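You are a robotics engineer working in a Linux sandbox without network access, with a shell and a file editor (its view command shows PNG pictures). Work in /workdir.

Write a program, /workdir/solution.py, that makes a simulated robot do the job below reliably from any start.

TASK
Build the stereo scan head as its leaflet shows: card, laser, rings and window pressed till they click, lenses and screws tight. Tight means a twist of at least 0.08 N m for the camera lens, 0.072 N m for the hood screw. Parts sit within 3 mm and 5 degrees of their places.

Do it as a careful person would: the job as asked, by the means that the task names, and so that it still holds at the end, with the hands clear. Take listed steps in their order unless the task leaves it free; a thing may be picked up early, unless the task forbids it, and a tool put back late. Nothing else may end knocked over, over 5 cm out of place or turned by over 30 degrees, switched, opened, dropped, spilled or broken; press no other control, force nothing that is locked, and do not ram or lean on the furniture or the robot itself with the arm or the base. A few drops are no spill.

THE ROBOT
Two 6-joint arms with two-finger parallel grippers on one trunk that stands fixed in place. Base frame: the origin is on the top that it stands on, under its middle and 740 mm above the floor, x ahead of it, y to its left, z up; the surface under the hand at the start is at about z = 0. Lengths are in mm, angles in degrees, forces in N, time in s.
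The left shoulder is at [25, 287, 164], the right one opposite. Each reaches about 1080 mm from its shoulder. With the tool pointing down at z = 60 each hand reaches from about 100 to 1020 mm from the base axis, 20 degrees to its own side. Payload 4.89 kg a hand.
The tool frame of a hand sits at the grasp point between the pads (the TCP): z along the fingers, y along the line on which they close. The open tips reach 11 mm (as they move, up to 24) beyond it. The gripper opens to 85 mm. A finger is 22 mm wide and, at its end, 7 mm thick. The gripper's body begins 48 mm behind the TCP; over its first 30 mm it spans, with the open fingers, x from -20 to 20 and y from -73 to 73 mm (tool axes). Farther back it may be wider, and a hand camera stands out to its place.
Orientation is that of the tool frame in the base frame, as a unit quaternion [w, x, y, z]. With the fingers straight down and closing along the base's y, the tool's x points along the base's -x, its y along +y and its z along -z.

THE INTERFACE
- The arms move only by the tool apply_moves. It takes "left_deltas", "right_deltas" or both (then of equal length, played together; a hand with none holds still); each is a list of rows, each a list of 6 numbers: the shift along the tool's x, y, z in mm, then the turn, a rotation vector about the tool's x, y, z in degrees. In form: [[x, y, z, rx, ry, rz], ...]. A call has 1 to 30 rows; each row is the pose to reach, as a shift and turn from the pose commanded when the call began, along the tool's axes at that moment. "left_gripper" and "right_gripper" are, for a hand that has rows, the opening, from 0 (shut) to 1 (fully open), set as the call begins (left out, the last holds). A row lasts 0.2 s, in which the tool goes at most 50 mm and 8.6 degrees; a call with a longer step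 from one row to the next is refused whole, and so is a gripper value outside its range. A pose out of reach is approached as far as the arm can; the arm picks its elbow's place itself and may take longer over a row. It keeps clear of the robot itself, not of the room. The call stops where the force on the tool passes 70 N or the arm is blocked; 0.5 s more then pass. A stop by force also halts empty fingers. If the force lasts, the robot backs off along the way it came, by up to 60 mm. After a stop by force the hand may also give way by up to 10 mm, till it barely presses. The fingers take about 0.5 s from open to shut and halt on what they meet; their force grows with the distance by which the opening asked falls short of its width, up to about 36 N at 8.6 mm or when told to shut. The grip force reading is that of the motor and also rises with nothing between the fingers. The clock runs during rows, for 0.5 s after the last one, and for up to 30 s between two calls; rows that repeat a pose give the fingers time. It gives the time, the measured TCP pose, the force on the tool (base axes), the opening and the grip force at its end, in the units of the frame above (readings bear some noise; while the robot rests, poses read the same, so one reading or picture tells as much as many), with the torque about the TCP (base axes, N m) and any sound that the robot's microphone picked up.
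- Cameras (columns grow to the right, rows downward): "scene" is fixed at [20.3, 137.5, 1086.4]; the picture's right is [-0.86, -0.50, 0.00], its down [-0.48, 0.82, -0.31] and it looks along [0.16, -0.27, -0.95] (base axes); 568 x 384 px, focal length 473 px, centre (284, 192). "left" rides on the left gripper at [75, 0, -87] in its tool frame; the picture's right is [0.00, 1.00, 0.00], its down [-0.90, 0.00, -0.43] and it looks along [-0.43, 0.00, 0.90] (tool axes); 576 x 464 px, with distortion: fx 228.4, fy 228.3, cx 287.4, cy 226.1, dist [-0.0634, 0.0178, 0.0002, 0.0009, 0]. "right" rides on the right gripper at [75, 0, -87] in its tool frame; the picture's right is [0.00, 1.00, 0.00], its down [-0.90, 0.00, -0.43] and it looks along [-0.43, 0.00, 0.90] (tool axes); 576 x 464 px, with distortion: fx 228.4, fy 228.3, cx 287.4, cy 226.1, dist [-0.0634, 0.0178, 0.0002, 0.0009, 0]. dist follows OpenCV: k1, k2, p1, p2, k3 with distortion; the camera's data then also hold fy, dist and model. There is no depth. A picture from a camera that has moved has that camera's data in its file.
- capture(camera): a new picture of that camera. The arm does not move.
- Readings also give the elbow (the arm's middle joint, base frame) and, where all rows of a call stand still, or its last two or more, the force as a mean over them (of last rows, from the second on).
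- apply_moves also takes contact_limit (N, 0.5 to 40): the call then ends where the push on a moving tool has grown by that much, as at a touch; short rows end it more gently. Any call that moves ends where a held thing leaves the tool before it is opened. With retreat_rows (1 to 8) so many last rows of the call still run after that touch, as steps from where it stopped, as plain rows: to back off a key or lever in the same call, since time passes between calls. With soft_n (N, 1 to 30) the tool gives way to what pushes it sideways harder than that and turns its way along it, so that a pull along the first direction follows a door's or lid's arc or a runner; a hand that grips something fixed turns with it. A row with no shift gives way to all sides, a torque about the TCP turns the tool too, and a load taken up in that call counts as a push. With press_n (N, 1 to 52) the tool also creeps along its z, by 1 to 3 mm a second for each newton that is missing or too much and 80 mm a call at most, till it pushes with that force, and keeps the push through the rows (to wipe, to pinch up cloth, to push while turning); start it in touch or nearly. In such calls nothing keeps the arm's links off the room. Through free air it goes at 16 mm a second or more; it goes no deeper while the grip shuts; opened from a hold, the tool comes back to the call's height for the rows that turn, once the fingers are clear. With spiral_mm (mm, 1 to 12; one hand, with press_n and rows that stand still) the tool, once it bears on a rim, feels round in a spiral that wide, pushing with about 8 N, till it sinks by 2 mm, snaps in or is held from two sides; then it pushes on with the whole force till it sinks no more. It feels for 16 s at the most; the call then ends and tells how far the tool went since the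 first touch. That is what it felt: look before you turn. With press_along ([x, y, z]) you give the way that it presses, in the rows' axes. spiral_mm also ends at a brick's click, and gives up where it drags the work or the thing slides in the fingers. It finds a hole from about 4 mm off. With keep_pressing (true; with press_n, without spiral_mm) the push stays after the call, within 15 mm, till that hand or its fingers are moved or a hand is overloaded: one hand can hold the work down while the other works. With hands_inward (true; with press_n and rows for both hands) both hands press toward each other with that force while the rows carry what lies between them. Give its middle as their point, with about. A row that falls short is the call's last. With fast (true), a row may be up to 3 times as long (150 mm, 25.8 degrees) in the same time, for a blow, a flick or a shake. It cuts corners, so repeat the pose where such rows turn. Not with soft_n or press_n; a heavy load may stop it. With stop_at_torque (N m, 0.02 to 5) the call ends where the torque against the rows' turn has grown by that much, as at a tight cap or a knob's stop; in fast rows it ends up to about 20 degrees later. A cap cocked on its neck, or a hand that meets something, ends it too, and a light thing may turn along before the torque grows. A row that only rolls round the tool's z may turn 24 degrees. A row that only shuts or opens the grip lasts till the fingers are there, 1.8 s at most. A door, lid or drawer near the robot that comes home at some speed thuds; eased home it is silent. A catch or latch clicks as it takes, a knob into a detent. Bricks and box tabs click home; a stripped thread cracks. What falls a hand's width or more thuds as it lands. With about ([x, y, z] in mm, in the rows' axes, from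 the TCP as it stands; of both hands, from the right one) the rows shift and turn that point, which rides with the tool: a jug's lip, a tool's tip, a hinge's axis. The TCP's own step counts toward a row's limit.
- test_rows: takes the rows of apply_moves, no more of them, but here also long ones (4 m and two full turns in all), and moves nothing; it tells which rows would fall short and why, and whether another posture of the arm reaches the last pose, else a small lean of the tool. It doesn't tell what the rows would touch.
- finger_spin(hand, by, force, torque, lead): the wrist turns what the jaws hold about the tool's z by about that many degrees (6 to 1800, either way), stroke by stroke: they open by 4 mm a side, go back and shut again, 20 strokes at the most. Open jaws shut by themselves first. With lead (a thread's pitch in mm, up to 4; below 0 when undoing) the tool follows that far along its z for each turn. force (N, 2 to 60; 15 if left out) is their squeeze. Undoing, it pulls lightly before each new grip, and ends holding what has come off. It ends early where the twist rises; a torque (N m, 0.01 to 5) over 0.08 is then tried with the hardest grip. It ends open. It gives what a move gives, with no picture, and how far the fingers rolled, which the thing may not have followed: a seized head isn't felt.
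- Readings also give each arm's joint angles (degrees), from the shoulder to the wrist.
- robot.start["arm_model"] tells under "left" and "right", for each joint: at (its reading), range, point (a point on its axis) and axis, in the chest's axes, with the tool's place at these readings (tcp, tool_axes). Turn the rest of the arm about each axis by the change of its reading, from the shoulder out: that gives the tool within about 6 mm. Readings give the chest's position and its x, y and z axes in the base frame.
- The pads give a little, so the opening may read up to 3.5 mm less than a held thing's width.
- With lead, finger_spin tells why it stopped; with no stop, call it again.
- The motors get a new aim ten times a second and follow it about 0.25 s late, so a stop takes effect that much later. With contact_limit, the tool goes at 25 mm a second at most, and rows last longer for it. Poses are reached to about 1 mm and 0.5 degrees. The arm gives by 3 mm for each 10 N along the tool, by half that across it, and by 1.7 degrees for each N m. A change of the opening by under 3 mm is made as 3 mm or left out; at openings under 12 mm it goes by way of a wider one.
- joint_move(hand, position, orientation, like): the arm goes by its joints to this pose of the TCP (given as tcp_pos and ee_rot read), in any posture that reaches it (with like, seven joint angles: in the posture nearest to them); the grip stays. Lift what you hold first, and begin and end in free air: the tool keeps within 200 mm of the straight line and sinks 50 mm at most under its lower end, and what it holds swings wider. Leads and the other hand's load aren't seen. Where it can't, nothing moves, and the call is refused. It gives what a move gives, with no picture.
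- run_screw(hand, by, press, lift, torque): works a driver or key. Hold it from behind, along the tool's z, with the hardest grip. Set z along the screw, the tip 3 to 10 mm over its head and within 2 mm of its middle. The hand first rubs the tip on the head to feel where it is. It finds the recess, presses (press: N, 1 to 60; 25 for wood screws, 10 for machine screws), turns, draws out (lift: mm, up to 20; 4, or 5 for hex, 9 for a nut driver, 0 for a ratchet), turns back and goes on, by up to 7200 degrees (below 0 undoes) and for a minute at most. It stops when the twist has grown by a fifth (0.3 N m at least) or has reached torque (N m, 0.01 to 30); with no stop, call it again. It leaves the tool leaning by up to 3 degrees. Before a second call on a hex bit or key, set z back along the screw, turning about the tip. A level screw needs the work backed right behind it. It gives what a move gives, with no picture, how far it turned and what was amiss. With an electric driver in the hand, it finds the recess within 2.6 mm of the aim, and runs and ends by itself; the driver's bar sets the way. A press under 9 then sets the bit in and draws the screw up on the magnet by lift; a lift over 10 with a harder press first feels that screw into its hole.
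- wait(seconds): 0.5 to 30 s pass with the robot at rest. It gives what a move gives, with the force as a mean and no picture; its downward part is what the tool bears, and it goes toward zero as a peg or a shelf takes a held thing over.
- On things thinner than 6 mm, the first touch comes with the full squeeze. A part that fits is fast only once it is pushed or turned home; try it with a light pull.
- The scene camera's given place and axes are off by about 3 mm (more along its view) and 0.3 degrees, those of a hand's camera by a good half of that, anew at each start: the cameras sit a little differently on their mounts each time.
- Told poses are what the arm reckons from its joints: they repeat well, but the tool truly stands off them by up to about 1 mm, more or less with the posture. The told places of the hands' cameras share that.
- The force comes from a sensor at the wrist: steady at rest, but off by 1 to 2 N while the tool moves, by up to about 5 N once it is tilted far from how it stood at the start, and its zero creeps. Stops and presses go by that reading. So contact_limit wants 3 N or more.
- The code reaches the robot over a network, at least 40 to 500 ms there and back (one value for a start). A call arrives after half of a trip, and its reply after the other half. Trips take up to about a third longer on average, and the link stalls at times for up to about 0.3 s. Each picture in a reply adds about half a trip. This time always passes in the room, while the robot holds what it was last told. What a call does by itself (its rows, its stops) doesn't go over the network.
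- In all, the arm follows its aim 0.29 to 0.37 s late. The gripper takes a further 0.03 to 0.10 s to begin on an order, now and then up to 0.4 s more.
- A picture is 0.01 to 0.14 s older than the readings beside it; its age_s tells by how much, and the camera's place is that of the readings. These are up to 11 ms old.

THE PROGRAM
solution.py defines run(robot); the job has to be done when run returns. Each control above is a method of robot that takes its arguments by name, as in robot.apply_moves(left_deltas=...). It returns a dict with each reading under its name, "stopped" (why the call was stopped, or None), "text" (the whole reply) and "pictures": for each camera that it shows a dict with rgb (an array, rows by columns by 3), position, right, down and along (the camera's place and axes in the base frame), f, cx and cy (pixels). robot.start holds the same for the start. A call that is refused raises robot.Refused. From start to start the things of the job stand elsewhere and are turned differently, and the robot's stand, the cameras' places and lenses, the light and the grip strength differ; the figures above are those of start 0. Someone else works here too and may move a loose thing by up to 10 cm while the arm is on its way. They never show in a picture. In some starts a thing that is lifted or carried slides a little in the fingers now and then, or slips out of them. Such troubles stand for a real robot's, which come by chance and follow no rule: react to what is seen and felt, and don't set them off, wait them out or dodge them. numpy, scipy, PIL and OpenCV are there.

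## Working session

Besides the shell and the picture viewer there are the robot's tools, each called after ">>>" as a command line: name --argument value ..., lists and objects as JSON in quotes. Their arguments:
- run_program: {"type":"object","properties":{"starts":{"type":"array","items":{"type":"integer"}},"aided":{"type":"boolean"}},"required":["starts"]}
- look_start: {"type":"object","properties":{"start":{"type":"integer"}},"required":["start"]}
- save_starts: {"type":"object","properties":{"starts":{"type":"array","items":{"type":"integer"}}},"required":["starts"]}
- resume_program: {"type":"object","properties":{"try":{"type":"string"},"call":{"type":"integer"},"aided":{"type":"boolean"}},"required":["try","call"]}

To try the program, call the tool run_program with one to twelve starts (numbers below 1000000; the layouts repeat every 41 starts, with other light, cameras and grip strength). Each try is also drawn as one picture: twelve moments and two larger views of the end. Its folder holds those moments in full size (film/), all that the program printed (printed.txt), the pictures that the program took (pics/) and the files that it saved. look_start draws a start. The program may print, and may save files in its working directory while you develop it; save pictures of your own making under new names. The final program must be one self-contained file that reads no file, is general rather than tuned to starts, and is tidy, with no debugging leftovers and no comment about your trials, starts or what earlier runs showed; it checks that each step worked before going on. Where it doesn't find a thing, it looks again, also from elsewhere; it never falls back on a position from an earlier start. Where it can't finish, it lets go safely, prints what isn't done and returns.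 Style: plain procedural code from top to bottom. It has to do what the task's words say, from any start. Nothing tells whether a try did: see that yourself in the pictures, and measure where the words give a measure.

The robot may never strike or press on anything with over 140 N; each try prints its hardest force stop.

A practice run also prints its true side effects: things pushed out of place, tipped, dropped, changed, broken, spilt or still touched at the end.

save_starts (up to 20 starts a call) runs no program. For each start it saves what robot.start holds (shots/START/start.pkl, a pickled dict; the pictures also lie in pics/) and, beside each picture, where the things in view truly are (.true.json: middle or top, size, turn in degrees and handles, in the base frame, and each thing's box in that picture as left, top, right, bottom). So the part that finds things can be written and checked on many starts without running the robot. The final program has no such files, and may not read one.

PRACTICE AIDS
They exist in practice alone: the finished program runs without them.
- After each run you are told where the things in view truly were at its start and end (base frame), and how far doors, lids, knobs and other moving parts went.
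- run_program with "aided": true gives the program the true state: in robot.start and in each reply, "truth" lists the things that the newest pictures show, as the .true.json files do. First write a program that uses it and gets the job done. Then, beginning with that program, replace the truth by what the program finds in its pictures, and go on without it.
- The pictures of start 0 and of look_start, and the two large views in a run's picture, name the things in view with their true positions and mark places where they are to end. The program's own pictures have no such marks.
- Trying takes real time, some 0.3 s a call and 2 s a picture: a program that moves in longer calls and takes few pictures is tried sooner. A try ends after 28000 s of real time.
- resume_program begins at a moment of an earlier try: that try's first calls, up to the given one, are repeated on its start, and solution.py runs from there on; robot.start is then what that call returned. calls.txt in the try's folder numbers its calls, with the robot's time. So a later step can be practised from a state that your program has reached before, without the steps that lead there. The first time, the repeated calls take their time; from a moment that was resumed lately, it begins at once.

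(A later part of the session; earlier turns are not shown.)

>>> run_program --starts '[0,1,2,3,5,6,7,9,11,14]' --aided true

```text
start 0: the program crashed; ended at 587 s after 379 calls; force stops 0; side effects: none; picture: runs/031_start0/film.png
truly, at the start (base frame, mm): scan head chassis middle [253.0, -59.0, 23.0], turned -92.0 degrees; copper heat sink middle [153.0, -127.0, 17.0], turned 129.0 degrees; camera module middle [16.0, 81.0, 18.0], turned 173.0 degrees; camera module middle [361.0, 216.0, 18.0], turned 138.0 degrees; scan head hood middle [353.0, -50.0, 25.0], turned -90.0 degrees; circuit card middle [379.0, -276.0, 22.0], turned -68.0 degrees; laser module middle [428.0, -174.0, 10.0], turned 91.0 degrees; camera lens middle [139.0, 86.0, 13.0], turned 40.0 degrees; camera lens middle [103.0, -49.0, 13.0], turned -162.0 degrees; lamp ring middle [302.0, 146.0, 6.0], turned -112.0 degrees; lamp ring middle [544.0, 219.0, 6.0], turned -63.0 degrees; laser window middle [156.0, -209.0, 8.0], turned -72.0 degrees; scan head leaflet middle [589.0, -84.0, 133.0], turned -94.0 degrees; target tower middle [335.0, 272.0, 52.0], turned -90.0 degrees; cross screwdriver middle [429.0, -19.0, 15.0], turned -96.0 degrees; target tower middle [335.0, 328.0, 52.0], turned -90.0 degrees
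truly, at the end (base frame, mm): scan head chassis middle [253.0, -59.0, 23.0], turned -92.0 degrees; copper heat sink middle [153.0, -127.0, 17.0], turned 129.0 degrees; camera module middle [16.0, 81.0, 18.0], turned 173.0 degrees; camera module middle [361.0, 216.0, 18.0], turned 138.0 degrees; scan head hood middle [353.0, -50.0, 25.0], turned -90.0 degrees; circuit card middle [374.0, -300.0, 19.0], turned -91.0 degrees; laser module middle [428.0, -174.0, 10.0], turned 91.0 degrees; camera lens middle [139.0, 86.0, 13.0], turned 40.0 degrees; camera lens middle [103.0, -49.0, 13.0], turned -162.0 degrees; lamp ring middle [302.0, 146.0, 6.0], turned -112.0 degrees; hood screw middle [170.0, -66.0, 3.0], turned -143.0 degrees; lamp ring middle [544.0, 219.0, 6.0], turned -63.0 degrees; laser window middle [156.0, -209.0, 8.0], turned -72.0 degrees; set-up leaflet middle [592.0, 520.0, 133.0], turned -90.0 degrees; target tower middle [335.0, 328.0, 52.0], turned -90.0 degrees
chassis: done
the card slipped out of the left hand; trying again
too many surveys

start 1: the program crashed; ended at 558 s after 385 calls; force stops 0; side effects: none; picture: runs/031_start1/film.png
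truly, at the start (base frame, mm): scan head chassis middle [188.0, -75.0, 23.0], turned 174.0 degrees; copper heat sink middle [241.0, 10.0, 17.0], turned -95.0 degrees; camera module middle [105.0, 110.0, 18.0], turned 29.0 degrees; camera module middle [87.0, 192.0, 18.0], turned 111.0 degrees; scan head hood middle [360.0, -63.0, 25.0], turned -92.0 degrees; circuit card middle [362.0, -271.0, 22.0], turned -59.0 degrees; laser module middle [509.0, -312.0, 10.0], turned 177.0 degrees; camera lens middle [237.0, 102.0, 13.0], turned 133.0 degrees; camera lens middle [149.0, 38.0, 13.0], turned 108.0 degrees; hood screw middle [425.0, -171.0, 3.0], turned -144.0 degrees; lamp ring middle [417.0, 130.0, 6.0], turned 180.0 degrees; lamp ring middle [339.0, 198.0, 6.0], turned 19.0 degrees; laser window middle [188.0, -210.0, 8.0], turned -94.0 degrees; scan head leaflet middle [592.0, -56.0, 133.0], turned -91.0 degrees; cross screwdriver middle [448.0, -26.0, 15.0], turned -86.0 degrees; target tower middle [335.0, 272.0, 52.0], turned -90.0 degrees
truly, at the end (base frame, mm): scan head chassis middle [188.0, -75.0, 23.0], turned 174.0 degrees; copper heat sink middle [241.0, 10.0, 17.0], turned -95.0 degrees; camera module middle [105.0, 110.0, 18.0], turned 29.0 degrees; camera module middle [87.0, 192.0, 18.0], turned 111.0 degrees; scan head hood middle [360.0, -63.0, 25.0], turned -92.0 degrees; circuit card middle [362.0, -271.0, 22.0], turned -59.0 degrees; laser module middle [509.0, -312.0, 10.0], turned 177.0 degrees; camera lens middle [237.0, 102.0, 13.0], turned 133.0 degrees; camera lens middle [149.0, 38.0, 13.0], turned 108.0 degrees; hood screw middle [425.0, -171.0, 3.0], turned -144.0 degrees; lamp ring middle [417.0, 130.0, 6.0], turned 180.0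 degrees; lamp ring middle [339.0, 198.0, 6.0], turned 19.0 degrees; laser window middle [188.0, -210.0, 8.0], turned -94.0 degrees; set-up leaflet middle [591.0, 520.0, 133.0], turned -90.0 degrees; target tower middle [335.0, 328.0, 52.0], turned -90.0 degrees
too many surveys

start 2: the program ran to its end; ended at 3516 s after 1156 calls; force stops 0; side effects: none; picture: runs/031_start2/film.png
truly, at the start (base frame, mm): scan head chassis middle [274.0, -80.0, 23.0], turned -86.0 degrees; copper heat sink middle [189.0, -51.0, 17.0], turned 49.0 degrees; camera module middle [259.0, 144.0, 18.0], turned -13.0 degrees; camera module middle [204.0, 95.0, 18.0], turned -24.0 degrees; scan head hood middle [354.0, -79.0, 25.0], turned -90.0 degrees; circuit card middle [370.0, -302.0, 22.0], turned -61.0 degrees; laser module middle [222.0, -471.0, 10.0], turned -45.0 degrees; camera lens middle [459.0, 220.0, 13.0], turned 56.0 degrees; camera lens middle [166.0, -136.0, 13.0], turned -151.0 degrees; lamp ring middle [102.0, 196.0, 6.0], turned 74.0 degrees; lamp ring middle [355.0, 100.0, 6.0], turned -58.0 degrees; laser window middle [221.0, -252.0, 8.0], turned -77.0 degrees; scan head leaflet middle [596.0, -133.0, 133.0], turned -89.0 degrees; cross screwdriver middle [454.0, -78.0, 15.0], turned -88.0 degrees; turntable leaflet middle [517.0, -815.0, 133.0], turned -90.0 degrees; target tower middle [335.0, 222.0, 52.0], turned -90.0 degrees
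truly, at the end (base frame, mm): scan head chassis middle [272.0, -87.0, 23.0], turned -99.0 degrees; camera module middle [282.0, -19.0, 24.0], turned -8.0 degrees; scan head hood middle [271.0, -86.0, 32.0], turned 81.0 degrees; camera lens middle [282.0, -19.0, 58.0], turned 173.0 degrees; camera lens middle [261.0, -154.0, 58.0], turned 144.0 degrees; hood screw middle [288.0, 16.0, 40.0], turned 80.0 degrees; lamp ring middle [261.0, -153.0, 57.0], turned 66.0 degrees; lamp ring middle [281.0, -19.0, 57.0], turned 24.0 degrees; laser window middle [278.0, -67.0, 58.0], turned 171.0 degrees; set-up leaflet middle [592.0, 470.0, 133.0], turned -90.0 degrees
chassis: done
card: done
sink: done
laser: done
module: done
module: done
hood: done
the screw does not go in; trying again
the screw is not tight; trying again
the screw is not tight; trying again
the screw is not tight; trying again
the screw is not tight; trying again
screw: done
the screw slipped out of the right hand; trying again
screw: done
lens: done
lens: done
ring: done
ring: done
window: done
The scan head is built.

start 3: the program ran to its end; ended at 825 s after 393 calls; force stops 1, the hardest at 70 N; side effects: sh screw1 is still touched; picture: runs/031_start3/film.png
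truly, at the start (base frame, mm): scan head chassis middle [271.0, 11.0, 23.0], turned 90.0 degrees; copper heat sink middle [331.0, -368.0, 17.0], turned -27.0 degrees; camera module middle [127.0, 142.0, 18.0], turned 43.0 degrees; camera module middle [118.0, -113.0, 18.0], turned 3.0 degrees; scan head hood middle [361.0, -25.0, 25.0], turned -88.0 degrees; circuit card middle [380.0, -259.0, 22.0], turned -69.0 degrees; laser module middle [117.0, -273.0, 10.0], turned 40.0 degrees; camera lens middle [219.0, 189.0, 13.0], turned -17.0 degrees; camera lens middle [154.0, 222.0, 13.0], turned 80.0 degrees; lamp ring middle [407.0, 267.0, 6.0], turned 101.0 degrees; lamp ring middle [354.0, 137.0, 6.0], turned -89.0 degrees; laser window middle [161.0, 21.0, 8.0], turned -22.0 degrees; scan head leaflet middle [587.0, -52.0, 133.0], turned -90.0 degrees; cross screwdriver middle [437.0, -58.0, 15.0], turned -93.0 degrees; target tower middle [335.0, 272.0, 52.0], turned -90.0 degrees; roller middle [333.0, -565.0, 27.0], turned 0.0 degrees
truly, at the end (base frame, mm): scan head chassis middle [268.0, 12.0, 23.0], turned 90.0 degrees; scan head hood middle [268.0, 12.0, 31.0], turned 90.0 degrees; camera lens middle [219.0, 189.0, 13.0], turned -17.0 degrees; camera lens middle [154.0, 222.0, 13.0], turned 80.0 degrees; lamp ring middle [407.0, 267.0, 6.0], turned 101.0 degrees; hood screw middle [258.0, -363.0, 42.0], turned -136.0 degrees; lamp ring middle [354.0, 137.0, 6.0], turned -89.0 degrees; card and screw holder middle [359.0, -267.0, 8.0], turned -69.0 degrees; roller middle [273.0, -565.0, 27.0], turned 0.0 degrees; roller middle [213.0, -565.0, 27.0], turned 0.0 degrees; roller holder middle [273.0, -565.0, 16.0], turned -90.0 degrees; roller middle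 [333.0, -565.0, 27.0], turned 0.0 degrees; brass bearing middle [108.0, -565.0, 14.0], turned -90.0 degrees; stepper motor middle [108.0, -635.0, 20.0], turned -83.0 degrees; cross screwdriver middle [437.0, -58.0, 15.0], turned -93.0 degrees; drive wheel middle [108.0, -705.0, 7.0], turned -90.0 degrees
chassis: done
card: done
sink: done
laser: done
module: done
module: done
hood: done
the screw slipped out of the right hand; trying again
screw: done
the right hand finds no way aside; trying again
the right hand finds no way aside; trying again
the right hand finds no way aside; trying again
the right hand finds no way aside; trying again
the right hand finds no way aside; trying again
the right hand finds no way aside; trying again
the right hand finds no way aside; trying again
the right hand finds no way aside; trying again
the right hand finds no way aside; trying again
the right hand finds no way aside; trying again
the right hand finds no way aside; trying again
the right hand finds no way aside; trying again
the right hand finds no way aside; trying again
the right hand finds no way aside; trying again
the right hand finds no way aside; trying again
the right hand finds no way aside; trying again
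the right hand finds no way aside; trying again
the right hand finds no way aside; trying again
the right hand finds no way aside; trying again
the right hand finds no way aside; trying again
the right hand finds no way aside; trying again
the right hand finds no way aside; trying again
the right hand finds no way aside; trying again
the right hand finds no way aside; trying again
the right hand finds no way aside; trying again
the right hand finds no way aside; trying again
the right hand finds no way aside; trying again
the right hand finds no way aside; trying again
the right hand finds no way aside; trying again
the right hand finds no way aside; trying again
the right hand finds no way aside; trying again
the right hand finds no way aside; trying again
the right hand finds no way aside; trying again
the right hand finds no way aside; trying again
the right hand finds no way aside; trying again
the right hand finds no way aside
not done: screw, lens, lens, ring, ring, window

start 5: the program crashed; ended at 5898 s after 1675 calls; force stops 0; side effects: none; picture: runs/031_start5/film.png
truly, at the start (base frame, mm): scan head chassis middle [258.0, -50.0, 23.0], turned -90.0 degrees; camera module middle [183.0, -63.0, 18.0], turned -57.0 degrees; camera module middle [407.0, 70.0, 18.0], turned -104.0 degrees; circuit card middle [385.0, -276.0, 22.0], turned -94.0 degrees; laser module middle [216.0, -296.0, 10.0], turned 163.0 degrees; camera lens middle [222.0, 204.0, 13.0], turned 155.0 degrees; hood screw middle [452.0, -195.0, 3.0], turned 145.0 degrees; lamp ring middle [316.0, 138.0, 6.0], turned -110.0 degrees; hood screw middle [361.0, 20.0, 3.0], turned 12.0 degrees; lamp ring middle [341.0, -78.0, 6.0], turned 87.0 degrees; laser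 window middle [313.0, -403.0, 8.0], turned -64.0 degrees; scan head leaflet middle [580.0, 43.0, 133.0], turned -89.0 degrees; cross screwdriver middle [423.0, -68.0, 15.0], turned -91.0 degrees; card and screw holder middle [362.0, -274.0, 8.0], turned -94.0 degrees; target tower middle [335.0, 272.0, 52.0], turned -90.0 degrees; roller middle [333.0, -565.0, 27.0], turned 0.0 degrees
truly, at the end (base frame, mm): scan head chassis middle [248.0, -49.0, 23.0], turned -98.0 degrees; camera module middle [239.0, -116.0, 24.0], turned 172.0 degrees; camera module middle [258.0, 18.0, 24.0], turned -98.0 degrees; scan head hood middle [248.0, -49.0, 31.0], turned -98.0 degrees; laser module middle [241.0, -68.0, 27.0], turned -177.0 degrees; camera lens middle [222.0, 204.0, 13.0], turned 155.0 degrees; hood screw middle [233.0, -152.0, 40.0], turned 108.0 degrees; lamp ring middle [316.0, 138.0, 6.0], turned -110.0 degrees; hood screw middle [361.0, 20.0, 3.0], turned 12.0 degrees; lamp ring middle [341.0, -78.0, 6.0], turned 87.0 degrees; set-up leaflet middle [592.0, 520.0, 133.0], turned -90.0 degrees; target tower middle [335.0, 328.0, 52.0], turned -90.0 degrees
chassis: done
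card: done
sink: done
the laser does not go in; trying again
laser: done
module: done
module: done
hood: done
the screw slipped out of the left hand; trying again
the screw is not tight; trying again
the screw is not tight; trying again
the screw is not tight; trying again
the screw is not tight; trying again
the screw is not tight; trying again
the screw is not tight; trying again
the screw is not tight; trying again
the screw is not tight; trying again
the screw is not tight; trying again
the screw is not tight; trying again
the screw is not tight; trying again
the screw is not tight; trying again
the screw is not tight; trying again
the screw is not tight; trying again
the left hand finds no free way; trying again
the left hand finds no free way; trying again
the left hand finds no free way; trying again
too many surveys

start 6: the program crashed; ended at 6831 s after 1972 calls; force stops 0; side effects: none; picture: runs/031_start6/film.png
truly, at the start (base frame, mm): scan head chassis middle [267.0, -60.0, 23.0], turned -95.0 degrees; camera module middle [141.0, -73.0, 18.0], turned -102.0 degrees; camera module middle [342.0, 186.0, 18.0], turned -68.0 degrees; scan head hood middle [364.0, -32.0, 25.0], turned -90.0 degrees; circuit card middle [398.0, -302.0, 22.0], turned -105.0 degrees; laser module middle [214.0, -307.0, 10.0], turned -175.0 degrees; camera lens middle [516.0, 207.0, 13.0], turned 32.0 degrees; camera lens middle [281.0, 175.0, 13.0], turned -71.0 degrees; lamp ring middle [120.0, 92.0, 6.0], turned 75.0 degrees; lamp ring middle [427.0, 128.0, 6.0], turned 85.0 degrees; laser window middle [128.0, -167.0, 8.0], turned 42.0 degrees; scan head leaflet middle [581.0, -93.0, 133.0], turned -94.0 degrees; cross screwdriver middle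 [431.0, -39.0, 15.0], turned -91.0 degrees; target tower middle [335.0, 272.0, 52.0], turned -90.0 degrees; card and screw holder middle [377.0, -296.0, 8.0], turned -105.0 degrees; turntable leaflet middle [517.0, -765.0, 133.0], turned -90.0 degrees
truly, at the end (base frame, mm): scan head chassis middle [259.0, -48.0, 23.0], turned -100.0 degrees; copper heat sink middle [255.0, -25.0, 23.0], turned 80.0 degrees; camera module middle [246.0, -115.0, 24.0], turned 79.0 degrees; camera module middle [271.0, 19.0, 24.0], turned -100.0 degrees; scan head hood middle [259.0, -48.0, 31.0], turned -100.0 degrees; laser module middle [251.0, -67.0, 27.0], turned 78.0 degrees; camera lens middle [516.0, 207.0, 13.0], turned 32.0 degrees; camera lens middle [281.0, 175.0, 13.0], turned -71.0 degrees; lamp ring middle [120.0, 92.0, 6.0], turned 75.0 degrees; hood screw middle [277.0, 54.0, 40.0], turned 1.0 degrees; lamp ring middle [427.0, 128.0, 6.0], turned 85.0 degrees; laser window middle [128.0, -167.0, 8.0], turned 42.0 degrees; cross screwdriver middle [431.0, -39.0, 15.0], turned -91.0 degrees; thumb screw middle [273.0, 272.0, 39.0], turned -90.0 degrees; green heel post middle [211.0, 272.0, 37.0], turned -90.0 degrees; clamp holder middle [273.0, 300.0, 12.0], turned -90.0 degrees
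chassis: done
card: done
sink: done
laser: done
module: done
module: done
hood: done
screw: done
the screw slipped out of the right hand; trying again
the screw is not tight; trying again
the screw is not tight; trying again
the screw is not tight; trying again
the screw is not tight; trying again
the screw is not tight; trying again
the screw is not tight; trying again
the screw is not tight; trying again
the screw is not tight; trying again
the screw is not tight; trying again
the screw is not tight; trying again
the screw is not tight; trying again
the screw is not tight; trying again
the screw is not tight; trying again
the screw is not tight; trying again
the screw is not tight; trying again
the screw is not tight; trying again
the screw is not tight; trying again
too many surveys

start 7: the program ran to its end; ended at 1836 s after 776 calls; force stops 0; side effects: none; picture: runs/031_start7/film.png
truly, at the start (base frame, mm): scan head chassis middle [176.0, -68.0, 23.0], turned 1.0 degrees; copper heat sink middle [127.0, -211.0, 17.0], turned -84.0 degrees; camera module middle [109.0, 127.0, 18.0], turned -126.0 degrees; camera module middle [269.0, 187.0, 18.0], turned 11.0 degrees; scan head hood middle [344.0, -51.0, 25.0], turned -87.0 degrees; circuit card middle [367.0, -314.0, 22.0], turned -77.0 degrees; laser module middle [172.0, 11.0, 10.0], turned 104.0 degrees; camera lens middle [247.0, 61.0, 13.0], turned -19.0 degrees; camera lens middle [174.0, 110.0, 13.0], turned -43.0 degrees; hood screw middle [450.0, -316.0, 3.0], turned 23.0 degrees; lamp ring middle [430.0, 69.0, 6.0], turned 1.0 degrees; lamp ring middle [440.0, 262.0, 6.0], turned 128.0 degrees; laser window middle [242.0, -219.0, 8.0], turned 174.0 degrees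; scan head leaflet middle [596.0, -77.0, 133.0], turned -89.0 degrees; target tower middle [335.0, 272.0, 52.0], turned -90.0 degrees; target tower middle [335.0, 328.0, 52.0], turned -90.0 degrees
truly, at the end (base frame, mm): camera module middle [240.0, -31.0, 24.0], turned -39.0 degrees; scan head hood middle [195.0, -83.0, 31.0], turned 50.0 degrees; camera lens middle [152.0, -135.0, 58.0], turned -113.0 degrees; camera lens middle [240.0, -31.0, 58.0], turned -38.0 degrees; hood screw middle [263.0, -4.0, 40.0], turned -147.0 degrees; lamp ring middle [239.0, -31.0, 55.0], turned 51.0 degrees; lamp ring middle [152.0, -135.0, 55.0], turned -17.0 degrees; laser window middle [211.0, -71.0, 57.0], turned -148.0 degrees; set-up leaflet middle [592.0, 520.0, 133.0], turned -90.0 degrees; target tower middle [335.0, 328.0, 52.0], turned -90.0 degrees
chassis: done
card: done
sink: done
laser: done
module: done
module: done
hood: done
the screw does not go in; trying again
screw: done
screw: done
row 1 steps farther than a row can; nothing moved; trying again
row 1 steps farther than a row can; nothing moved; trying again
lens: done
lens: done
ring: done
ring: done
window: done
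The scan head is built.

start 9: the program crashed; ended at 6121 s after 1813 calls; force stops 0; side effects: none; picture: runs/031_start9/film.png
truly, at the start (base frame, mm): scan head chassis middle [252.0, -26.0, 23.0], turned -92.0 degrees; copper heat sink middle [405.0, -156.0, 17.0], turned -132.0 degrees; camera module middle [105.0, 132.0, 18.0], turned 15.0 degrees; camera module middle [485.0, 276.0, 18.0], turned 65.0 degrees; scan head hood middle [127.0, -50.0, 25.0], turned -80.0 degrees; circuit card middle [361.0, -308.0, 22.0], turned -96.0 degrees; laser module middle [203.0, -207.0, 10.0], turned -88.0 degrees; camera lens middle [344.0, 24.0, 13.0], turned -143.0 degrees; camera lens middle [237.0, 163.0, 13.0], turned -170.0 degrees; lamp ring middle [132.0, 272.0, 6.0], turned 10.0 degrees; lamp ring middle [396.0, 149.0, 6.0], turned 150.0 degrees; scan head leaflet middle [591.0, -33.0, 133.0], turned -89.0 degrees; card and screw holder middle [338.0, -306.0, 8.0], turned -96.0 degrees; target tower middle [335.0, 272.0, 52.0], turned -90.0 degrees; cross screwdriver middle [419.0, -12.0, 15.0], turned -84.0 degrees; target tower middle [335.0, 328.0, 52.0], turned -90.0 degrees
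truly, at the end (base frame, mm): scan head chassis middle [260.0, -22.0, 23.0], turned -96.0 degrees; camera module middle [253.0, -90.0, 24.0], turned -96.0 degrees; scan head hood middle [260.0, -22.0, 31.0], turned -96.0 degrees; laser module middle [254.0, -42.0, 27.0], turned -94.0 degrees; camera lens middle [344.0, 24.0, 13.0], turned -143.0 degrees; camera lens middle [237.0, 163.0, 13.0], turned -170.0 degrees; hood screw middle [198.0, -288.0, 3.0], turned -9.0 degrees; lamp ring middle [132.0, 272.0, 6.0], turned 10.0 degrees; hood screw middle [249.0, -126.0, 40.0], turned -79.0 degrees; lamp ring middle [396.0, 149.0, 6.0], turned 150.0 degrees; card and screw holder middle [338.0, -306.0, 8.0], turned -96.0 degrees; cross screwdriver middle [419.0, -12.0, 15.0], turned -84.0 degrees; scan head leaflet middle [591.0, -33.0, 133.0], turned -89.0 degrees; thumb screw middle [273.0, 272.0, 39.0], turned -90.0 degrees; green heel post middle [211.0, 272.0, 37.0], turned -90.0 degrees; target tower middle [335.0, 272.0, 52.0], turned -90.0 degrees
chassis: done
card: done
sink: done
laser: done
module: done
module: done
hood: done
the screw is not tight; trying again
the screw is not tight; trying again
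the screw is not tight; trying again
the screw is not tight; trying again
the screw is not tight; trying again
the screw is not tight; trying again
the screw is not tight; trying again
the screw is not tight; trying again
the screw is not tight; trying again
the screw is not tight; trying again
the screw is not tight; trying again
the screw is not tight; trying again
the screw is not tight; trying again
the screw is not tight; trying again
the screw is not tight; trying again
the screw is not tight; trying again
the screw is not tight; trying again
the screw is not tight; trying again
too many surveys

start 11: the program crashed; ended at 6506 s after 1906 calls; force stops 0; side effects: none; picture: runs/031_start11/film.png
truly, at the start (base frame, mm): scan head chassis middle [178.0, -189.0, 23.0], turned 123.0 degrees; copper heat sink middle [286.0, -421.0, 17.0], turned 16.0 degrees; camera module middle [89.0, 100.0, 18.0], turned -1.0 degrees; camera module middle [341.0, -17.0, 18.0], turned 162.0 degrees; scan head hood middle [408.0, -81.0, 25.0], turned -91.0 degrees; circuit card middle [415.0, -374.0, 22.0], turned -101.0 degrees; laser module middle [240.0, -349.0, 10.0], turned 163.0 degrees; camera lens middle [496.0, 60.0, 13.0], turned 97.0 degrees; camera lens middle [317.0, -164.0, 13.0], turned 1.0 degrees; hood screw middle [383.0, -255.0, 3.0], turned 55.0 degrees; lamp ring middle [401.0, 129.0, 6.0], turned -53.0 degrees; lamp ring middle [542.0, 175.0, 6.0], turned 29.0 degrees; laser window middle [490.0, -365.0, 8.0], turned 63.0 degrees; scan head leaflet middle [647.0, -112.0, 133.0], turned -89.0 degrees; roller middle [383.0, -615.0, 27.0], turned 0.0 degrees; card and screw holder middle [393.0, -370.0, 8.0], turned -101.0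 degrees
truly, at the end (base frame, mm): camera module middle [186.0, -260.0, 24.0], turned 20.0 degrees; scan head hood middle [163.0, -196.0, 30.0], turned 110.0 degrees; laser module middle [160.0, -175.0, 27.0], turned -66.0 degrees; camera lens middle [186.0, -260.0, 60.0], turned 157.0 degrees; camera lens middle [140.0, -132.0, 58.0], turned 159.0 degrees; lamp ring middle [401.0, 129.0, 6.0], turned -53.0 degrees; hood screw middle [198.0, -294.0, 40.0], turned -20.0 degrees; lamp ring middle [542.0, 175.0, 6.0], turned 29.0 degrees; laser window middle [490.0, -365.0, 8.0], turned 63.0 degrees; card and screw holder middle [393.0, -370.0, 8.0], turned -101.0 degrees; cross screwdriver middle [480.0, -177.0, 15.0], turned -87.0 degrees; roller middle [263.0, -615.0, 27.0], turned 0.0 degrees; roller middle [323.0, -615.0, 27.0], turned 0.0 degrees; roller holder middle [323.0, -615.0, 16.0], turned -90.0 degrees; roller middle [383.0, -615.0, 27.0], turned 0.0 degrees
chassis: done
card: done
sink: done
laser: done
module: done
module: done
hood: done
the screw is not tight; trying again
the screw is not tight; trying again
screw: done
the right hand missed the screw; trying again
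the right hand missed the screw; trying again
the right hand missed the screw; trying again
the right hand missed the screw; trying again
the right hand missed the screw; trying again
the right hand finds no way aside; trying again
the right hand missed the screw; trying again
the right hand missed the screw; trying again
the screw is not tight; trying again
the screw is not tight; trying again
the screw is not tight; trying again
the screw is not tight; trying again
the screw is not tight; trying again
the screw is not tight; trying again
the screw is not tight; trying again
the screw is not tight; trying again
the screw is not tight; trying again
screw: done
lens: done
the lens is not tight; trying again
the lens is not tight; trying again
too many surveys

start 14: the program ran to its end; ended at 2909 s after 997 calls; force stops 1, the hardest at 70 N; side effects: none; picture: runs/031_start14/film.png
truly, at the start (base frame, mm): scan head chassis middle [423.0, -443.0, 23.0], turned -2.0 degrees; copper heat sink middle [177.0, -175.0, 17.0], turned -166.0 degrees; camera module middle [274.0, 101.0, 18.0], turned -103.0 degrees; camera module middle [295.0, -85.0, 18.0], turned -153.0 degrees; scan head hood middle [383.0, -94.0, 25.0], turned 86.0 degrees; circuit card middle [386.0, -321.0, 22.0], turned -95.0 degrees; laser module middle [314.0, 28.0, 10.0], turned 78.0 degrees; camera lens middle [89.0, 93.0, 13.0], turned -31.0 degrees; camera lens middle [83.0, -44.0, 13.0], turned -18.0 degrees; hood screw middle [489.0, -291.0, 3.0], turned -143.0 degrees; lamp ring middle [160.0, -40.0, 6.0], turned -146.0 degrees; lamp ring middle [475.0, 194.0, 6.0], turned -37.0 degrees; laser window middle [225.0, -116.0, 8.0], turned -179.0 degrees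; cross screwdriver middle [468.0, -46.0, 15.0], turned -81.0 degrees; scan head leaflet middle [635.0, -133.0, 133.0], turned -88.0 degrees; roller middle [383.0, -615.0, 27.0], turned 0.0 degrees
truly, at the end (base frame, mm): scan head chassis middle [415.0, -446.0, 23.0], turned -23.0 degrees; camera module middle [352.0, -419.0, 24.0], turned 158.0 degrees; camera module middle [477.0, -472.0, 24.0], turned 68.0 degrees; scan head hood middle [415.0, -446.0, 30.0], turned -23.0 degrees; laser module middle [431.0, -457.0, 27.0], turned 156.0 degrees; camera lens middle [352.0, -419.0, 58.0], turned -94.0 degrees; camera lens middle [477.0, -472.0, 58.0], turned 59.0 degrees; hood screw middle [319.0, -405.0, 40.0], turned -73.0 degrees; lamp ring middle [352.0, -419.0, 55.0], turned 161.0 degrees; lamp ring middle [477.0, -473.0, 55.0], turned -67.0 degrees; laser window middle [431.0, -458.0, 57.0], turned 173.0 degrees; set-up leaflet middle [642.0, 470.0, 133.0], turned -90.0 degrees
chassis: done
card: done
sink: done
laser: done
module: done
module: done
hood: done
the screw slipped out of the left hand; trying again
the screw is not tight; trying again
screw: done
the screw slipped out of the right hand; trying again
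screw: done
the lens slipped out of the left hand; trying again
lens: done
lens: done
ring: done
ring: done
window: done
The scan head is built.
```

```bash
cd /workdir; dev/rep 031; sort -k4 -n /tmp/mem.log | tail -2
```

```text
start0 cha140 car445!l3
start1 cha556
start2 cha140 car50 sin32 las100 mod33 mod43 hoo86l3 scr2148p21!5l3 scr366p10!l3 len173 len181 rin42 rin44 win77  4798.25
start3 cha142 car60p2 sin43 las118 mod52 mod33 hoo43 scr316F!l3 scr16!35  1720.86
start5 cha161 car105p9 sin56 las255p7!l3 mod50 mod36 hoo106p7 scr5124p7!18l3
start6 cha134 car45 sin35 las64 mod47 mod32 hoo54l3 scr546p6 scr5872!18l3
start7 cha180 car58 sin42 las94p3 mod52p2 mod55 hoo47 scr499p21!l3 scr316p3 len186!2 len168 rin36 rin52 win48  2280.55
start9 cha143 car50 sin69l3 las96p3 mod45 mod33 hoo37 scr5645!18
start11 cha153 car60 sin75 las87p2 mod43 mod35 hoo45 scr1040!2 scr4674!17R3 len173 len117R8!2l3
start14 cha134 car68p5 sin42 las69 mod58p4 mod39 hoo41 scr1024p2!2l3F scr804p18!l6 len290!l6 len177 rin43 rin53 win64  3839.21
01:50:47 Mem: 3984 3262 110 13 845 722
01:47:47 Mem: 3984 3296 109 13 811 688
```

```bash
cd /workdir; dev/lg 031_start9 260 | awk '/===== 7/{f=1} f' | head -150 | tail -125
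```

```text
  TRUE held screw off in tool axes [ 0.1 -0.2  0.2] tilt 0 believed 0.2
  > head 0.67 7 115 [-0.63 -0.21  0.    0.    0.   -0.13]
#267 526.5 {'left': 1, 'contact_limit': 6} l:[249.9, -130.4, 112.0] F[-0.1, 0.6, 1.0] w8.8  
#268 528.3 {'left': 5, 'contact_limit': 4} l:[250.0, -130.8, 98.3] F[0.6, 0.2, 0.2] w8.8  
#269 532.0 {'left': 16, 'contact_limit': 3.5} l:[249.6, -130.4, 77.1] F[-0.7, -0.6, 0.8] w8.8 stopped in row 15 (left hand) TOUCH
  > touch 4.07
  > probe [0. 0.] [0.38 0.27] 4.07
#270 533.2 {'left': 1, 'left_gripper': 0.18588235294117647} l:[250.7, -130.0, 77.2] F[-0.1, 0.2, 0.3] w15.6  
#271 534.2 {'left': 1} l:[250.3, -129.7, 85.7] F[0.6, 0.7, 0.4] w15.6  
#272 535.6 {'left': 3} l:[250.1, -129.3, 135.6] F[0.3, 0.4, 0.0] w15.6  
  > fitted screw 0.0
#273 537.5 {'left': 1, 'left_gripper': 0.21176470588235294} l:[250.2, -129.3, 135.5] F[0.2, 0.6, -0.1] w18.7  
#274 542.8 {'right': 22} r:[17.5, -579.6, 726.4] F[0.6, 0.6, -0.3] w16.1  
#275 548.1 {'left': 22} l:[250.1, -129.9, 124.9] F[0.6, 0.4, 0.6] w18.7  
#276 549.9 {'left': 5} l:[250.2, -129.8, 123.1] F[-0.4, 1.2, 0.5] w18.7  
#277 snap left by line_up
  > head 0.94 1 364 [ 0.24 -0.25  0.    0.    0.    0.08]
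#278 551.7 {'left': 3} l:[249.6, -130.0, 90.2] F[0.1, 0.5, 0.4] w18.7  
#279 553.4 {'left': 1, 'left_gripper': 0.18823529411764706} l:[249.6, -130.1, 90.1] F[0.0, 0.3, 0.5] w15.6  
#280 556.5 {'left': 13, 'contact_limit': 3} l:[249.5, -130.2, 73.7] F[-0.5, 0.8, 0.6] w15.6 stopped in row 12 (left hand) TOUCH
  > top -0.05
#281 558.1 {'left': 4, 'left_gripper': 0.2} l:[250.5, -130.3, 73.7] F[0.0, 0.7, 0.8] w15.6  
#282 560.1 {'left': 5, 'left_gripper': 0.0} l:[249.6, -130.2, 73.8] F[-0.1, 0.3, 0.2] w8.8  
#283 562.2 {'left': 5, 'left_gripper': 0.2} l:[249.5, -130.3, 74.2] F[-0.1, 0.4, 0.1] w16.7  
#284 564.3 {'left': 5, 'left_gripper': 0.0} l:[250.1, -130.1, 74.0] F[-1.2, 0.3, -0.2] w8.8  
#285 566.1 {'left': 5, 'left_gripper': 0.2} l:[250.1, -130.8, 74.2] F[0.3, 0.1, 0.4] w16.7  
#286 567.9 {'left': 5, 'left_gripper': 0.0} l:[249.3, -130.1, 74.2] F[-0.1, 1.1, 0.0] w8.8  
#287 570.0 {'left': 5, 'left_gripper': 0.2} l:[249.2, -130.0, 74.0] F[0.2, -0.1, -0.3] w16.7  
#288 572.0 {'left': 5, 'left_gripper': 0.0} l:[249.5, -129.9, 73.9] F[0.3, 0.3, -0.1] w8.8  
#289 574.0 {'left': 5, 'left_gripper': 0.2} l:[249.4, -129.8, 74.4] F[0.6, 1.0, 0.0] w16.7  
#290 576.0 {'left': 5, 'left_gripper': 0.0} l:[249.6, -129.7, 74.3] F[-0.3, 0.4, 0.5] w8.8  
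#291 578.1 {'left': 5, 'left_gripper': 0.2} l:[249.5, -129.7, 74.2] F[0.4, -0.1, 0.2] w16.7  
#292 580.1 {'left': 5, 'left_gripper': 0.0} l:[249.6, -129.7, 74.0] F[0.6, 0.4, 0.1] w8.8  
#293 582.2 {'left': 5, 'left_gripper': 0.2} l:[249.4, -129.6, 74.1] F[0.0, 0.5, -0.4] w16.7  
#294 584.4 {'left': 5, 'left_gripper': 0.0} l:[249.7, -129.8, 74.7] F[0.1, 1.0, 0.1] w8.8  
#295 586.4 {'left': 5, 'left_gripper': 0.2} l:[249.6, -129.8, 74.6] F[-0.1, -0.1, 0.1] w16.7  
#296 588.4 {'left': 5, 'left_gripper': 0.0} l:[249.7, -129.9, 74.4] F[0.1, 0.2, 0.6] w8.8  
#297 590.5 {'left': 5, 'left_gripper': 0.2} l:[249.6, -129.9, 74.3] F[0.3, 0.8, -0.3] w16.7  
#298 592.5 {'left': 5, 'left_gripper': 0.0} l:[249.7, -129.8, 74.2] F[0.0, 0.5, 0.3] w8.8  
#299 594.5 {'left': 5, 'left_gripper': 0.2} l:[249.6, -129.8, 74.1] F[0.4, 0.1, -0.1] w16.7  
#300 596.6 {'left': 5, 'left_gripper': 0.0} l:[249.7, -129.8, 74.0] F[0.4, 0.4, 0.2] w8.8  
#301 598.6 {'left': 5, 'left_gripper': 0.2} l:[249.6, -129.8, 73.9] F[0.0, 0.5, 0.4] w16.7  
#302 600.6 {'left': 5, 'left_gripper': 0.0} l:[249.4, -129.9, 73.8] F[0.5, 0.3, 0.9] w8.8  
#303 602.7 {'left': 5, 'left_gripper': 0.2} l:[249.4, -129.9, 74.7] F[-0.2, 0.2, 0.0] w16.7  
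#304 604.8 {'left': 5, 'left_gripper': 0.0} l:[249.8, -130.0, 74.4] F[-0.8, 0.6, -0.4] w8.8  
#305 606.8 {'left': 5, 'left_gripper': 0.2} l:[249.7, -130.1, 74.3] F[0.3, 1.1, -0.4] w16.7  
#306 608.8 {'left': 5, 'left_gripper': 0.0} l:[249.7, -130.0, 74.2] F[-0.4, 0.5, 0.3] w8.8  
#307 610.9 {'left': 5, 'left_gripper': 0.2} l:[249.4, -130.0, 74.0] F[-0.1, 0.2, 0.2] w16.7  
#308 612.9 {'left': 5, 'left_gripper': 0.0} l:[249.6, -129.9, 73.9] F[0.2, 0.7, 0.5] w8.8  
#309 614.9 {'left': 5, 'left_gripper': 0.2} l:[249.9, -130.4, 73.9] F[0.0, 0.1, 0.4] w16.7  
#310 616.9 {'left': 5, 'left_gripper': 0.0} l:[249.9, -130.2, 73.8] F[-1.3, -0.2, -0.1] w8.8  
#311 619.0 {'left': 5, 'left_gripper': 0.2} l:[250.0, -130.1, 73.9] F[0.3, 0.7, 0.5] w16.7  
#312 621.0 {'left': 5, 'left_gripper': 0.0} l:[249.7, -130.1, 73.8] F[-0.1, 0.3, 0.6] w8.8  
#313 623.0 {'left': 5, 'left_gripper': 0.2} l:[249.7, -130.1, 73.8] F[0.2, 0.0, 0.4] w16.7  
#314 625.0 {'left': 5, 'left_gripper': 0.0} l:[249.6, -130.0, 73.8] F[0.4, -0.2, 0.4] w9.2  
#315 627.1 {'left': 5, 'left_gripper': 0.2} l:[249.6, -130.1, 73.8] F[0.1, 0.7, 0.3] w17.2  
#316 629.1 {'left': 5, 'left_gripper': 0.0} l:[249.5, -130.0, 73.8] F[-0.3, 0.2, 0.6] w8.8  
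#317 631.1 {'left': 5, 'left_gripper': 0.2} l:[249.4, -130.1, 73.8] F[0.5, 0.7, 0.5] w16.7  
#318 633.1 {'left': 5, 'left_gripper': 0.0} l:[249.9, -130.0, 73.8] F[-0.3, 0.7, -0.1] w8.8  
#319 635.2 {'left': 5, 'left_gripper': 0.2} l:[249.9, -129.9, 73.8] F[-0.1, 0.3, -0.6] w16.7  
#320 637.2 {'left': 5, 'left_gripper': 0.0} l:[249.8, -130.0, 74.1] F[0.1, -0.2, 0.3] w9.2  
#321 639.2 {'left': 5, 'left_gripper': 0.2} l:[249.7, -130.1, 74.0] F[0.4, 0.8, 0.3] w16.7  
#322 641.3 {'left': 5, 'left_gripper': 0.0} l:[249.7, -130.1, 73.9] F[0.0, 0.5, 0.5] w8.8  
#323 643.3 {'left': 5, 'left_gripper': 0.2} l:[249.7, -130.1, 73.8] F[0.2, 0.4, 0.4] w16.7  
#324 645.4 {'left': 5, 'left_gripper': 0.0} l:[249.7, -130.2, 73.9] F[0.0, 0.5, 0.6] w8.8  
#325 647.4 {'left': 5, 'left_gripper': 0.2} l:[249.6, -130.2, 73.8] F[0.1, 0.2, -0.2] w17.6  
#326 649.4 {'left': 5, 'left_gripper': 0.0} l:[250.1, -130.2, 73.9] F[-1.8, 0.0, 0.7] w8.4  
#327 651.4 {'left': 5, 'left_gripper': 0.2} l:[250.0, -130.1, 73.9] F[-0.1, -0.1, 0.5] w17.6  
#328 653.6 {'left': 5, 'left_gripper': 0.0} l:[250.1, -130.0, 73.9] F[0.8, -0.5, 0.1] w8.8  
#329 655.6 {'left': 5, 'left_gripper': 0.2} l:[249.9, -130.0, 74.1] F[-0.3, 0.2, -0.3] w17.6  
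#330 657.6 {'left': 5, 'left_gripper': 0.0} l:[250.1, -129.9, 74.0] F[0.5, 1.0, 0.5] w8.8  
#331 659.6 {'left': 5, 'left_gripper': 0.2} l:[249.8, -130.0, 73.7] F[0.1, 1.1, 0.6] w17.6  
#332 661.7 {'left': 5, 'left_gripper': 0.0} l:[250.1, -130.1, 73.7] F[1.0, 0.6, 0.0] w8.8  
#333 663.7 {'left': 5, 'left_gripper': 0.2} l:[249.8, -130.0, 73.7] F[0.4, -0.2, 0.1] w16.7  
#334 665.8 {'left': 5, 'left_gripper': 0.0} l:[250.2, -129.8, 73.8] F[0.4, 0.4, 0.2] w8.8  
#335 667.8 {'left': 5, 'left_gripper': 0.2} l:[249.7, -129.9, 74.6] F[-0.1, 0.5, 0.2] w17.6  
#336 669.8 {'left': 5, 'left_gripper': 0.0} l:[250.2, -129.9, 74.5] F[1.2, 0.2, 0.2] w8.8  
#337 671.8 {'left': 5, 'left_gripper': 0.2} l:[249.6, -129.9, 74.3] F[0.8, 1.0, -0.4] w17.6  
#338 673.9 {'left': 5, 'left_gripper': 0.0} l:[250.1, -130.2, 74.3] F[0.3, 0.4, -0.5] w8.8  
#339 675.9 {'left': 5, 'left_gripper': 0.2} l:[250.0, -130.2, 74.1] F[0.4, -0.1, 0.1] w16.7  
#340 677.9 {'left': 5, 'left_gripper': 0.0} l:[250.1, -130.2, 74.3] F[0.7, 0.3, -0.1] w8.8  
#341 679.2 {'left': 1, 'left_gripper': 0.18823529411764706} l:[250.0, -130.2, 74.2] F[0.6, 0.4, -0.3] w15.6  
#342 681.0 {'left': 5} l:[250.0, -129.9, 90.0] F[0.2, 0.8, -0.2] w15.6  
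#343 682.0 {'left': 1, 'left_gripper': 0.18823529411764706} l:[250.0, -129.9, 89.9] F[0.1, 0.7, -0.2] w15.6  
#344 685.0 {'left': 13, 'contact_limit': 3} l:[250.1, -130.2, 73.7] F[0.0, 0.1, 0.3] w15.6 stopped in row 12 (left hand) TOUCH
  > top -0.05
#345 686.2 {'left': 2} l:[249.4, -130.3, 73.7] F[0.1, 0.5, 0.0] w15.6  
#346 694.4 finger_spin {'hand': 'left', 'by': 70.0, 'torque': 0.11, 'lead': 0.01} l:[249.8, -130.3, 73.6] F[-0.4, 0.9, 0.4] w14.7  | fingers rolled: 70.0 | strokes: 2 
#347 695.9 {'left': 3} l:[249.8, -130.3, 73.7] F[-0.4, 1.2, 0.5] w14.7  
#348 704.1 finger_spin {'hand': 'left', 'by': 70.0, 'torque': 0.11, 'lead': 0.01} l:[249.6, -130.5, 73.8] F[-1.0, 0.4, 0.1] w14.7  | fingers rolled: 70.0 | strokes: 2 
#349 705.5 {'left': 3} l:[249.6, -130.3, 74.6] F[0.2, 0.1, 0.2] w15.2  
#350 714.6 finger_spin {'hand': 'left', 'by': 70.0, 'torque': 0.11, 'lead': 0.01} l:[249.5, -130.3, 74.3] F[-0.1, 0.7, -0.4] w14.7  | fingers rolled: 70.0 | strokes: 2 
#351 716.0 {'left': 3} l:[249.5, -130.4, 74.2] F[-0.1, 0.3, 0.1] w15.2  
#352 724.9 finger_spin {'hand': 'left', 'by': 70.0, 'torque': 0.11, 'lead': 0.01} l:[249.1, -130.4, 74.1] F[0.2, 0.4, 0.4] w14.7  | fingers rolled: 70.0 | strokes: 2 
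#353 726.3 {'left': 3} l:[248.7, -130.5, 74.7] F[0.1, 0.2, 0.3] w14.7  
#354 734.5 finger_spin {'hand': 'left', 'by': 70.0, 'torque': 0.11, 'lead': 0.01} l:[248.5, -130.5, 74.4] F[0.2, -0.2, 0.2] w14.7  | fingers rolled: 70.0 | strokes: 2 
#355 735.5 {'left': 1} l:[248.5, -130.5, 74.4] F[0.0, -0.1, 0.4] w14.7  
#356 737.0 {'left': 3} l:[249.5, -130.3, 74.0] F[0.4, 0.5, 0.1] w14.7  
#357 745.8 finger_spin {'hand': 'left', 'by': 70.0, 'torque': 0.11, 'lead': 0.01} l:[249.3, -130.4, 73.8] F[0.5, 0.4, -0.2] w14.7  | fingers rolled: 70.0 | strokes: 2 
#358 747.2 {'left': 3} l:[249.2, -130.3, 74.3] F[0.4, 1.0, 0.4] w14.7  
#359 756.6 finger_spin {'hand': 'left', 'by': 70.0, 'torque': 0.11, 'lead': 0.01} l:[249.1, -130.3, 73.9] F[0.3, 0.4, 0.3] w14.7  | fingers rolled: 70.0 | strokes: 2 
#360 758.0 {'left': 3} l:[249.1, -130.3, 73.9] F[0.2, -0.4, 0.3] w14.7  
#361 767.1 finger_spin {'hand': 'left', 'by': 70.0, 'torque': 0.11, 'lead': 0.01} l:[249.0, -130.5, 74.1] F[-0.4, -0.5, -0.3] w14.7  | fingers rolled: 70.0 | strokes: 2 
#362 768.5 {'left': 3} l:[248.8, -130.5, 74.7] F[-0.4, -0.1, 0.0] w14.7  
#363 778.0 finger_spin {'hand': 'left', 'by': 70.0, 'torque': 0.11, 'lead': 0.01} l:[248.7, -130.5, 74.4] F[-0.7, 0.4, 0.6] w14.7  | fingers rolled: 70.0 | strokes: 2 
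#364 779.0 {'left': 1} l:[248.7, -130.5, 74.4] F[-0.5, 0.5, 0.5] w14.7  
#365 780.5 {'left': 3} l:[249.3, -130.4, 74.3] F[0.1, 0.3, -0.9] w14.7  
#366 789.3 finger_spin {'hand': 'left', 'by': 70.0, 'torque': 0.11, 'lead': 0.01} l:[248.8, -130.6, 74.2] F[-0.3, 0.9, -0.1] w14.7  | fingers rolled: 70.0 | strokes: 2 
#367 790.3 {'left': 1} l:[248.8, -130.6, 74.2] F[-0.2, 0.9, -0.2] w14.7  
#368 791.8 {'left': 3} l:[249.7, -129.8, 74.6] F[-0.6, 0.2, -0.8] w14.7  
#369 800.6 finger_spin {'hand': 'left', 'by': 70.0, 'torque': 0.11, 'lead': 0.01} l:[249.3, -129.9, 74.3] F[-0.4, 0.7, 0.0] w14.7  | fingers rolled: 70.0 | strokes: 2 
#370 802.1 {'left': 3} l:[249.3, -130.0, 74.2] F[0.0, 1.2, -0.4] w14.7  
#371 810.6 finger_spin {'hand': 'left', 'by': 70.0, 'torque': 0.11, 'lead': 0.01} l:[248.7, -130.4, 74.3] F[0.0, 0.8, 0.3] w14.7  | fingers rolled: 70.0 | strokes: 2 
#372 811.6 {'left': 1} l:[248.7, -130.4, 74.4] F[0.1, 0.6, 0.4] w14.7  
#373 813.0 {'left': 3} l:[249.6, -130.0, 74.8] F[-0.4, -0.3, -0.1] w14.7  
#374 822.2 finger_spin {'hand': 'left', 'by': 70.0, 'torque': 0.11, 'lead': 0.01} l:[249.4, -130.2, 74.6] F[0.4, 0.7, -0.7] w14.7  | fingers rolled: 70.0 | strokes: 2 
#375 823.6 {'left': 3} l:[249.3, -130.1, 74.5] F[0.4, 0.4, -0.3] w14.7  
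#376 832.8 finger_spin {'hand': 'left', 'by': 70.0, 'torque': 0.11, 'lead': 0.01} l:[249.1, -130.0, 75.2] F[0.2, 0.9, -0.2] w14.7  | fingers rolled: 70.0 | strokes: 2 
#377 833.8 {'left': 1} l:[249.2, -130.0, 75.2] F[0.1, 0.8, -0.2] w14.7  
#378 835.2 {'left': 3} l:[249.2, -130.0, 74.1] F[0.5, 0.4, 0.2] w14.7  
#379 844.7 finger_spin {'hand': 'left', 'by': 70.0, 'torque': 0.11, 'lead': 0.01} l:[249.2, -130.0, 73.9] F[0.4, -0.2, -0.5] w14.7  | fingers rolled: 70.0 | strokes: 2 
#380 846.1 {'left': 3} l:[249.2, -130.0, 73.8] F[0.1, 0.6, 0.2] w14.7  
#381 855.2 finger_spin {'hand': 'left', 'by': 70.0, 'torque': 0.11, 'lead': 0.01} l:[249.0, -130.2, 73.9] F[0.4, 0.1, -0.2] w14.7  | fingers rolled: 70.0 | strokes: 2 
#382 856.7 {'left': 3} l:[249.7, -130.0, 73.8] F[0.1, 0.8, 0.0] w14.7  
#383 865.6 finger_spin {'hand': 'left', 'by': 70.0, 'torque': 0.11, 'lead': 0.01} l:[248.9, -130.3, 73.9] F[0.1, 0.8, -0.2] w15.6  | fingers rolled: 70.0 | strokes: 2 
```

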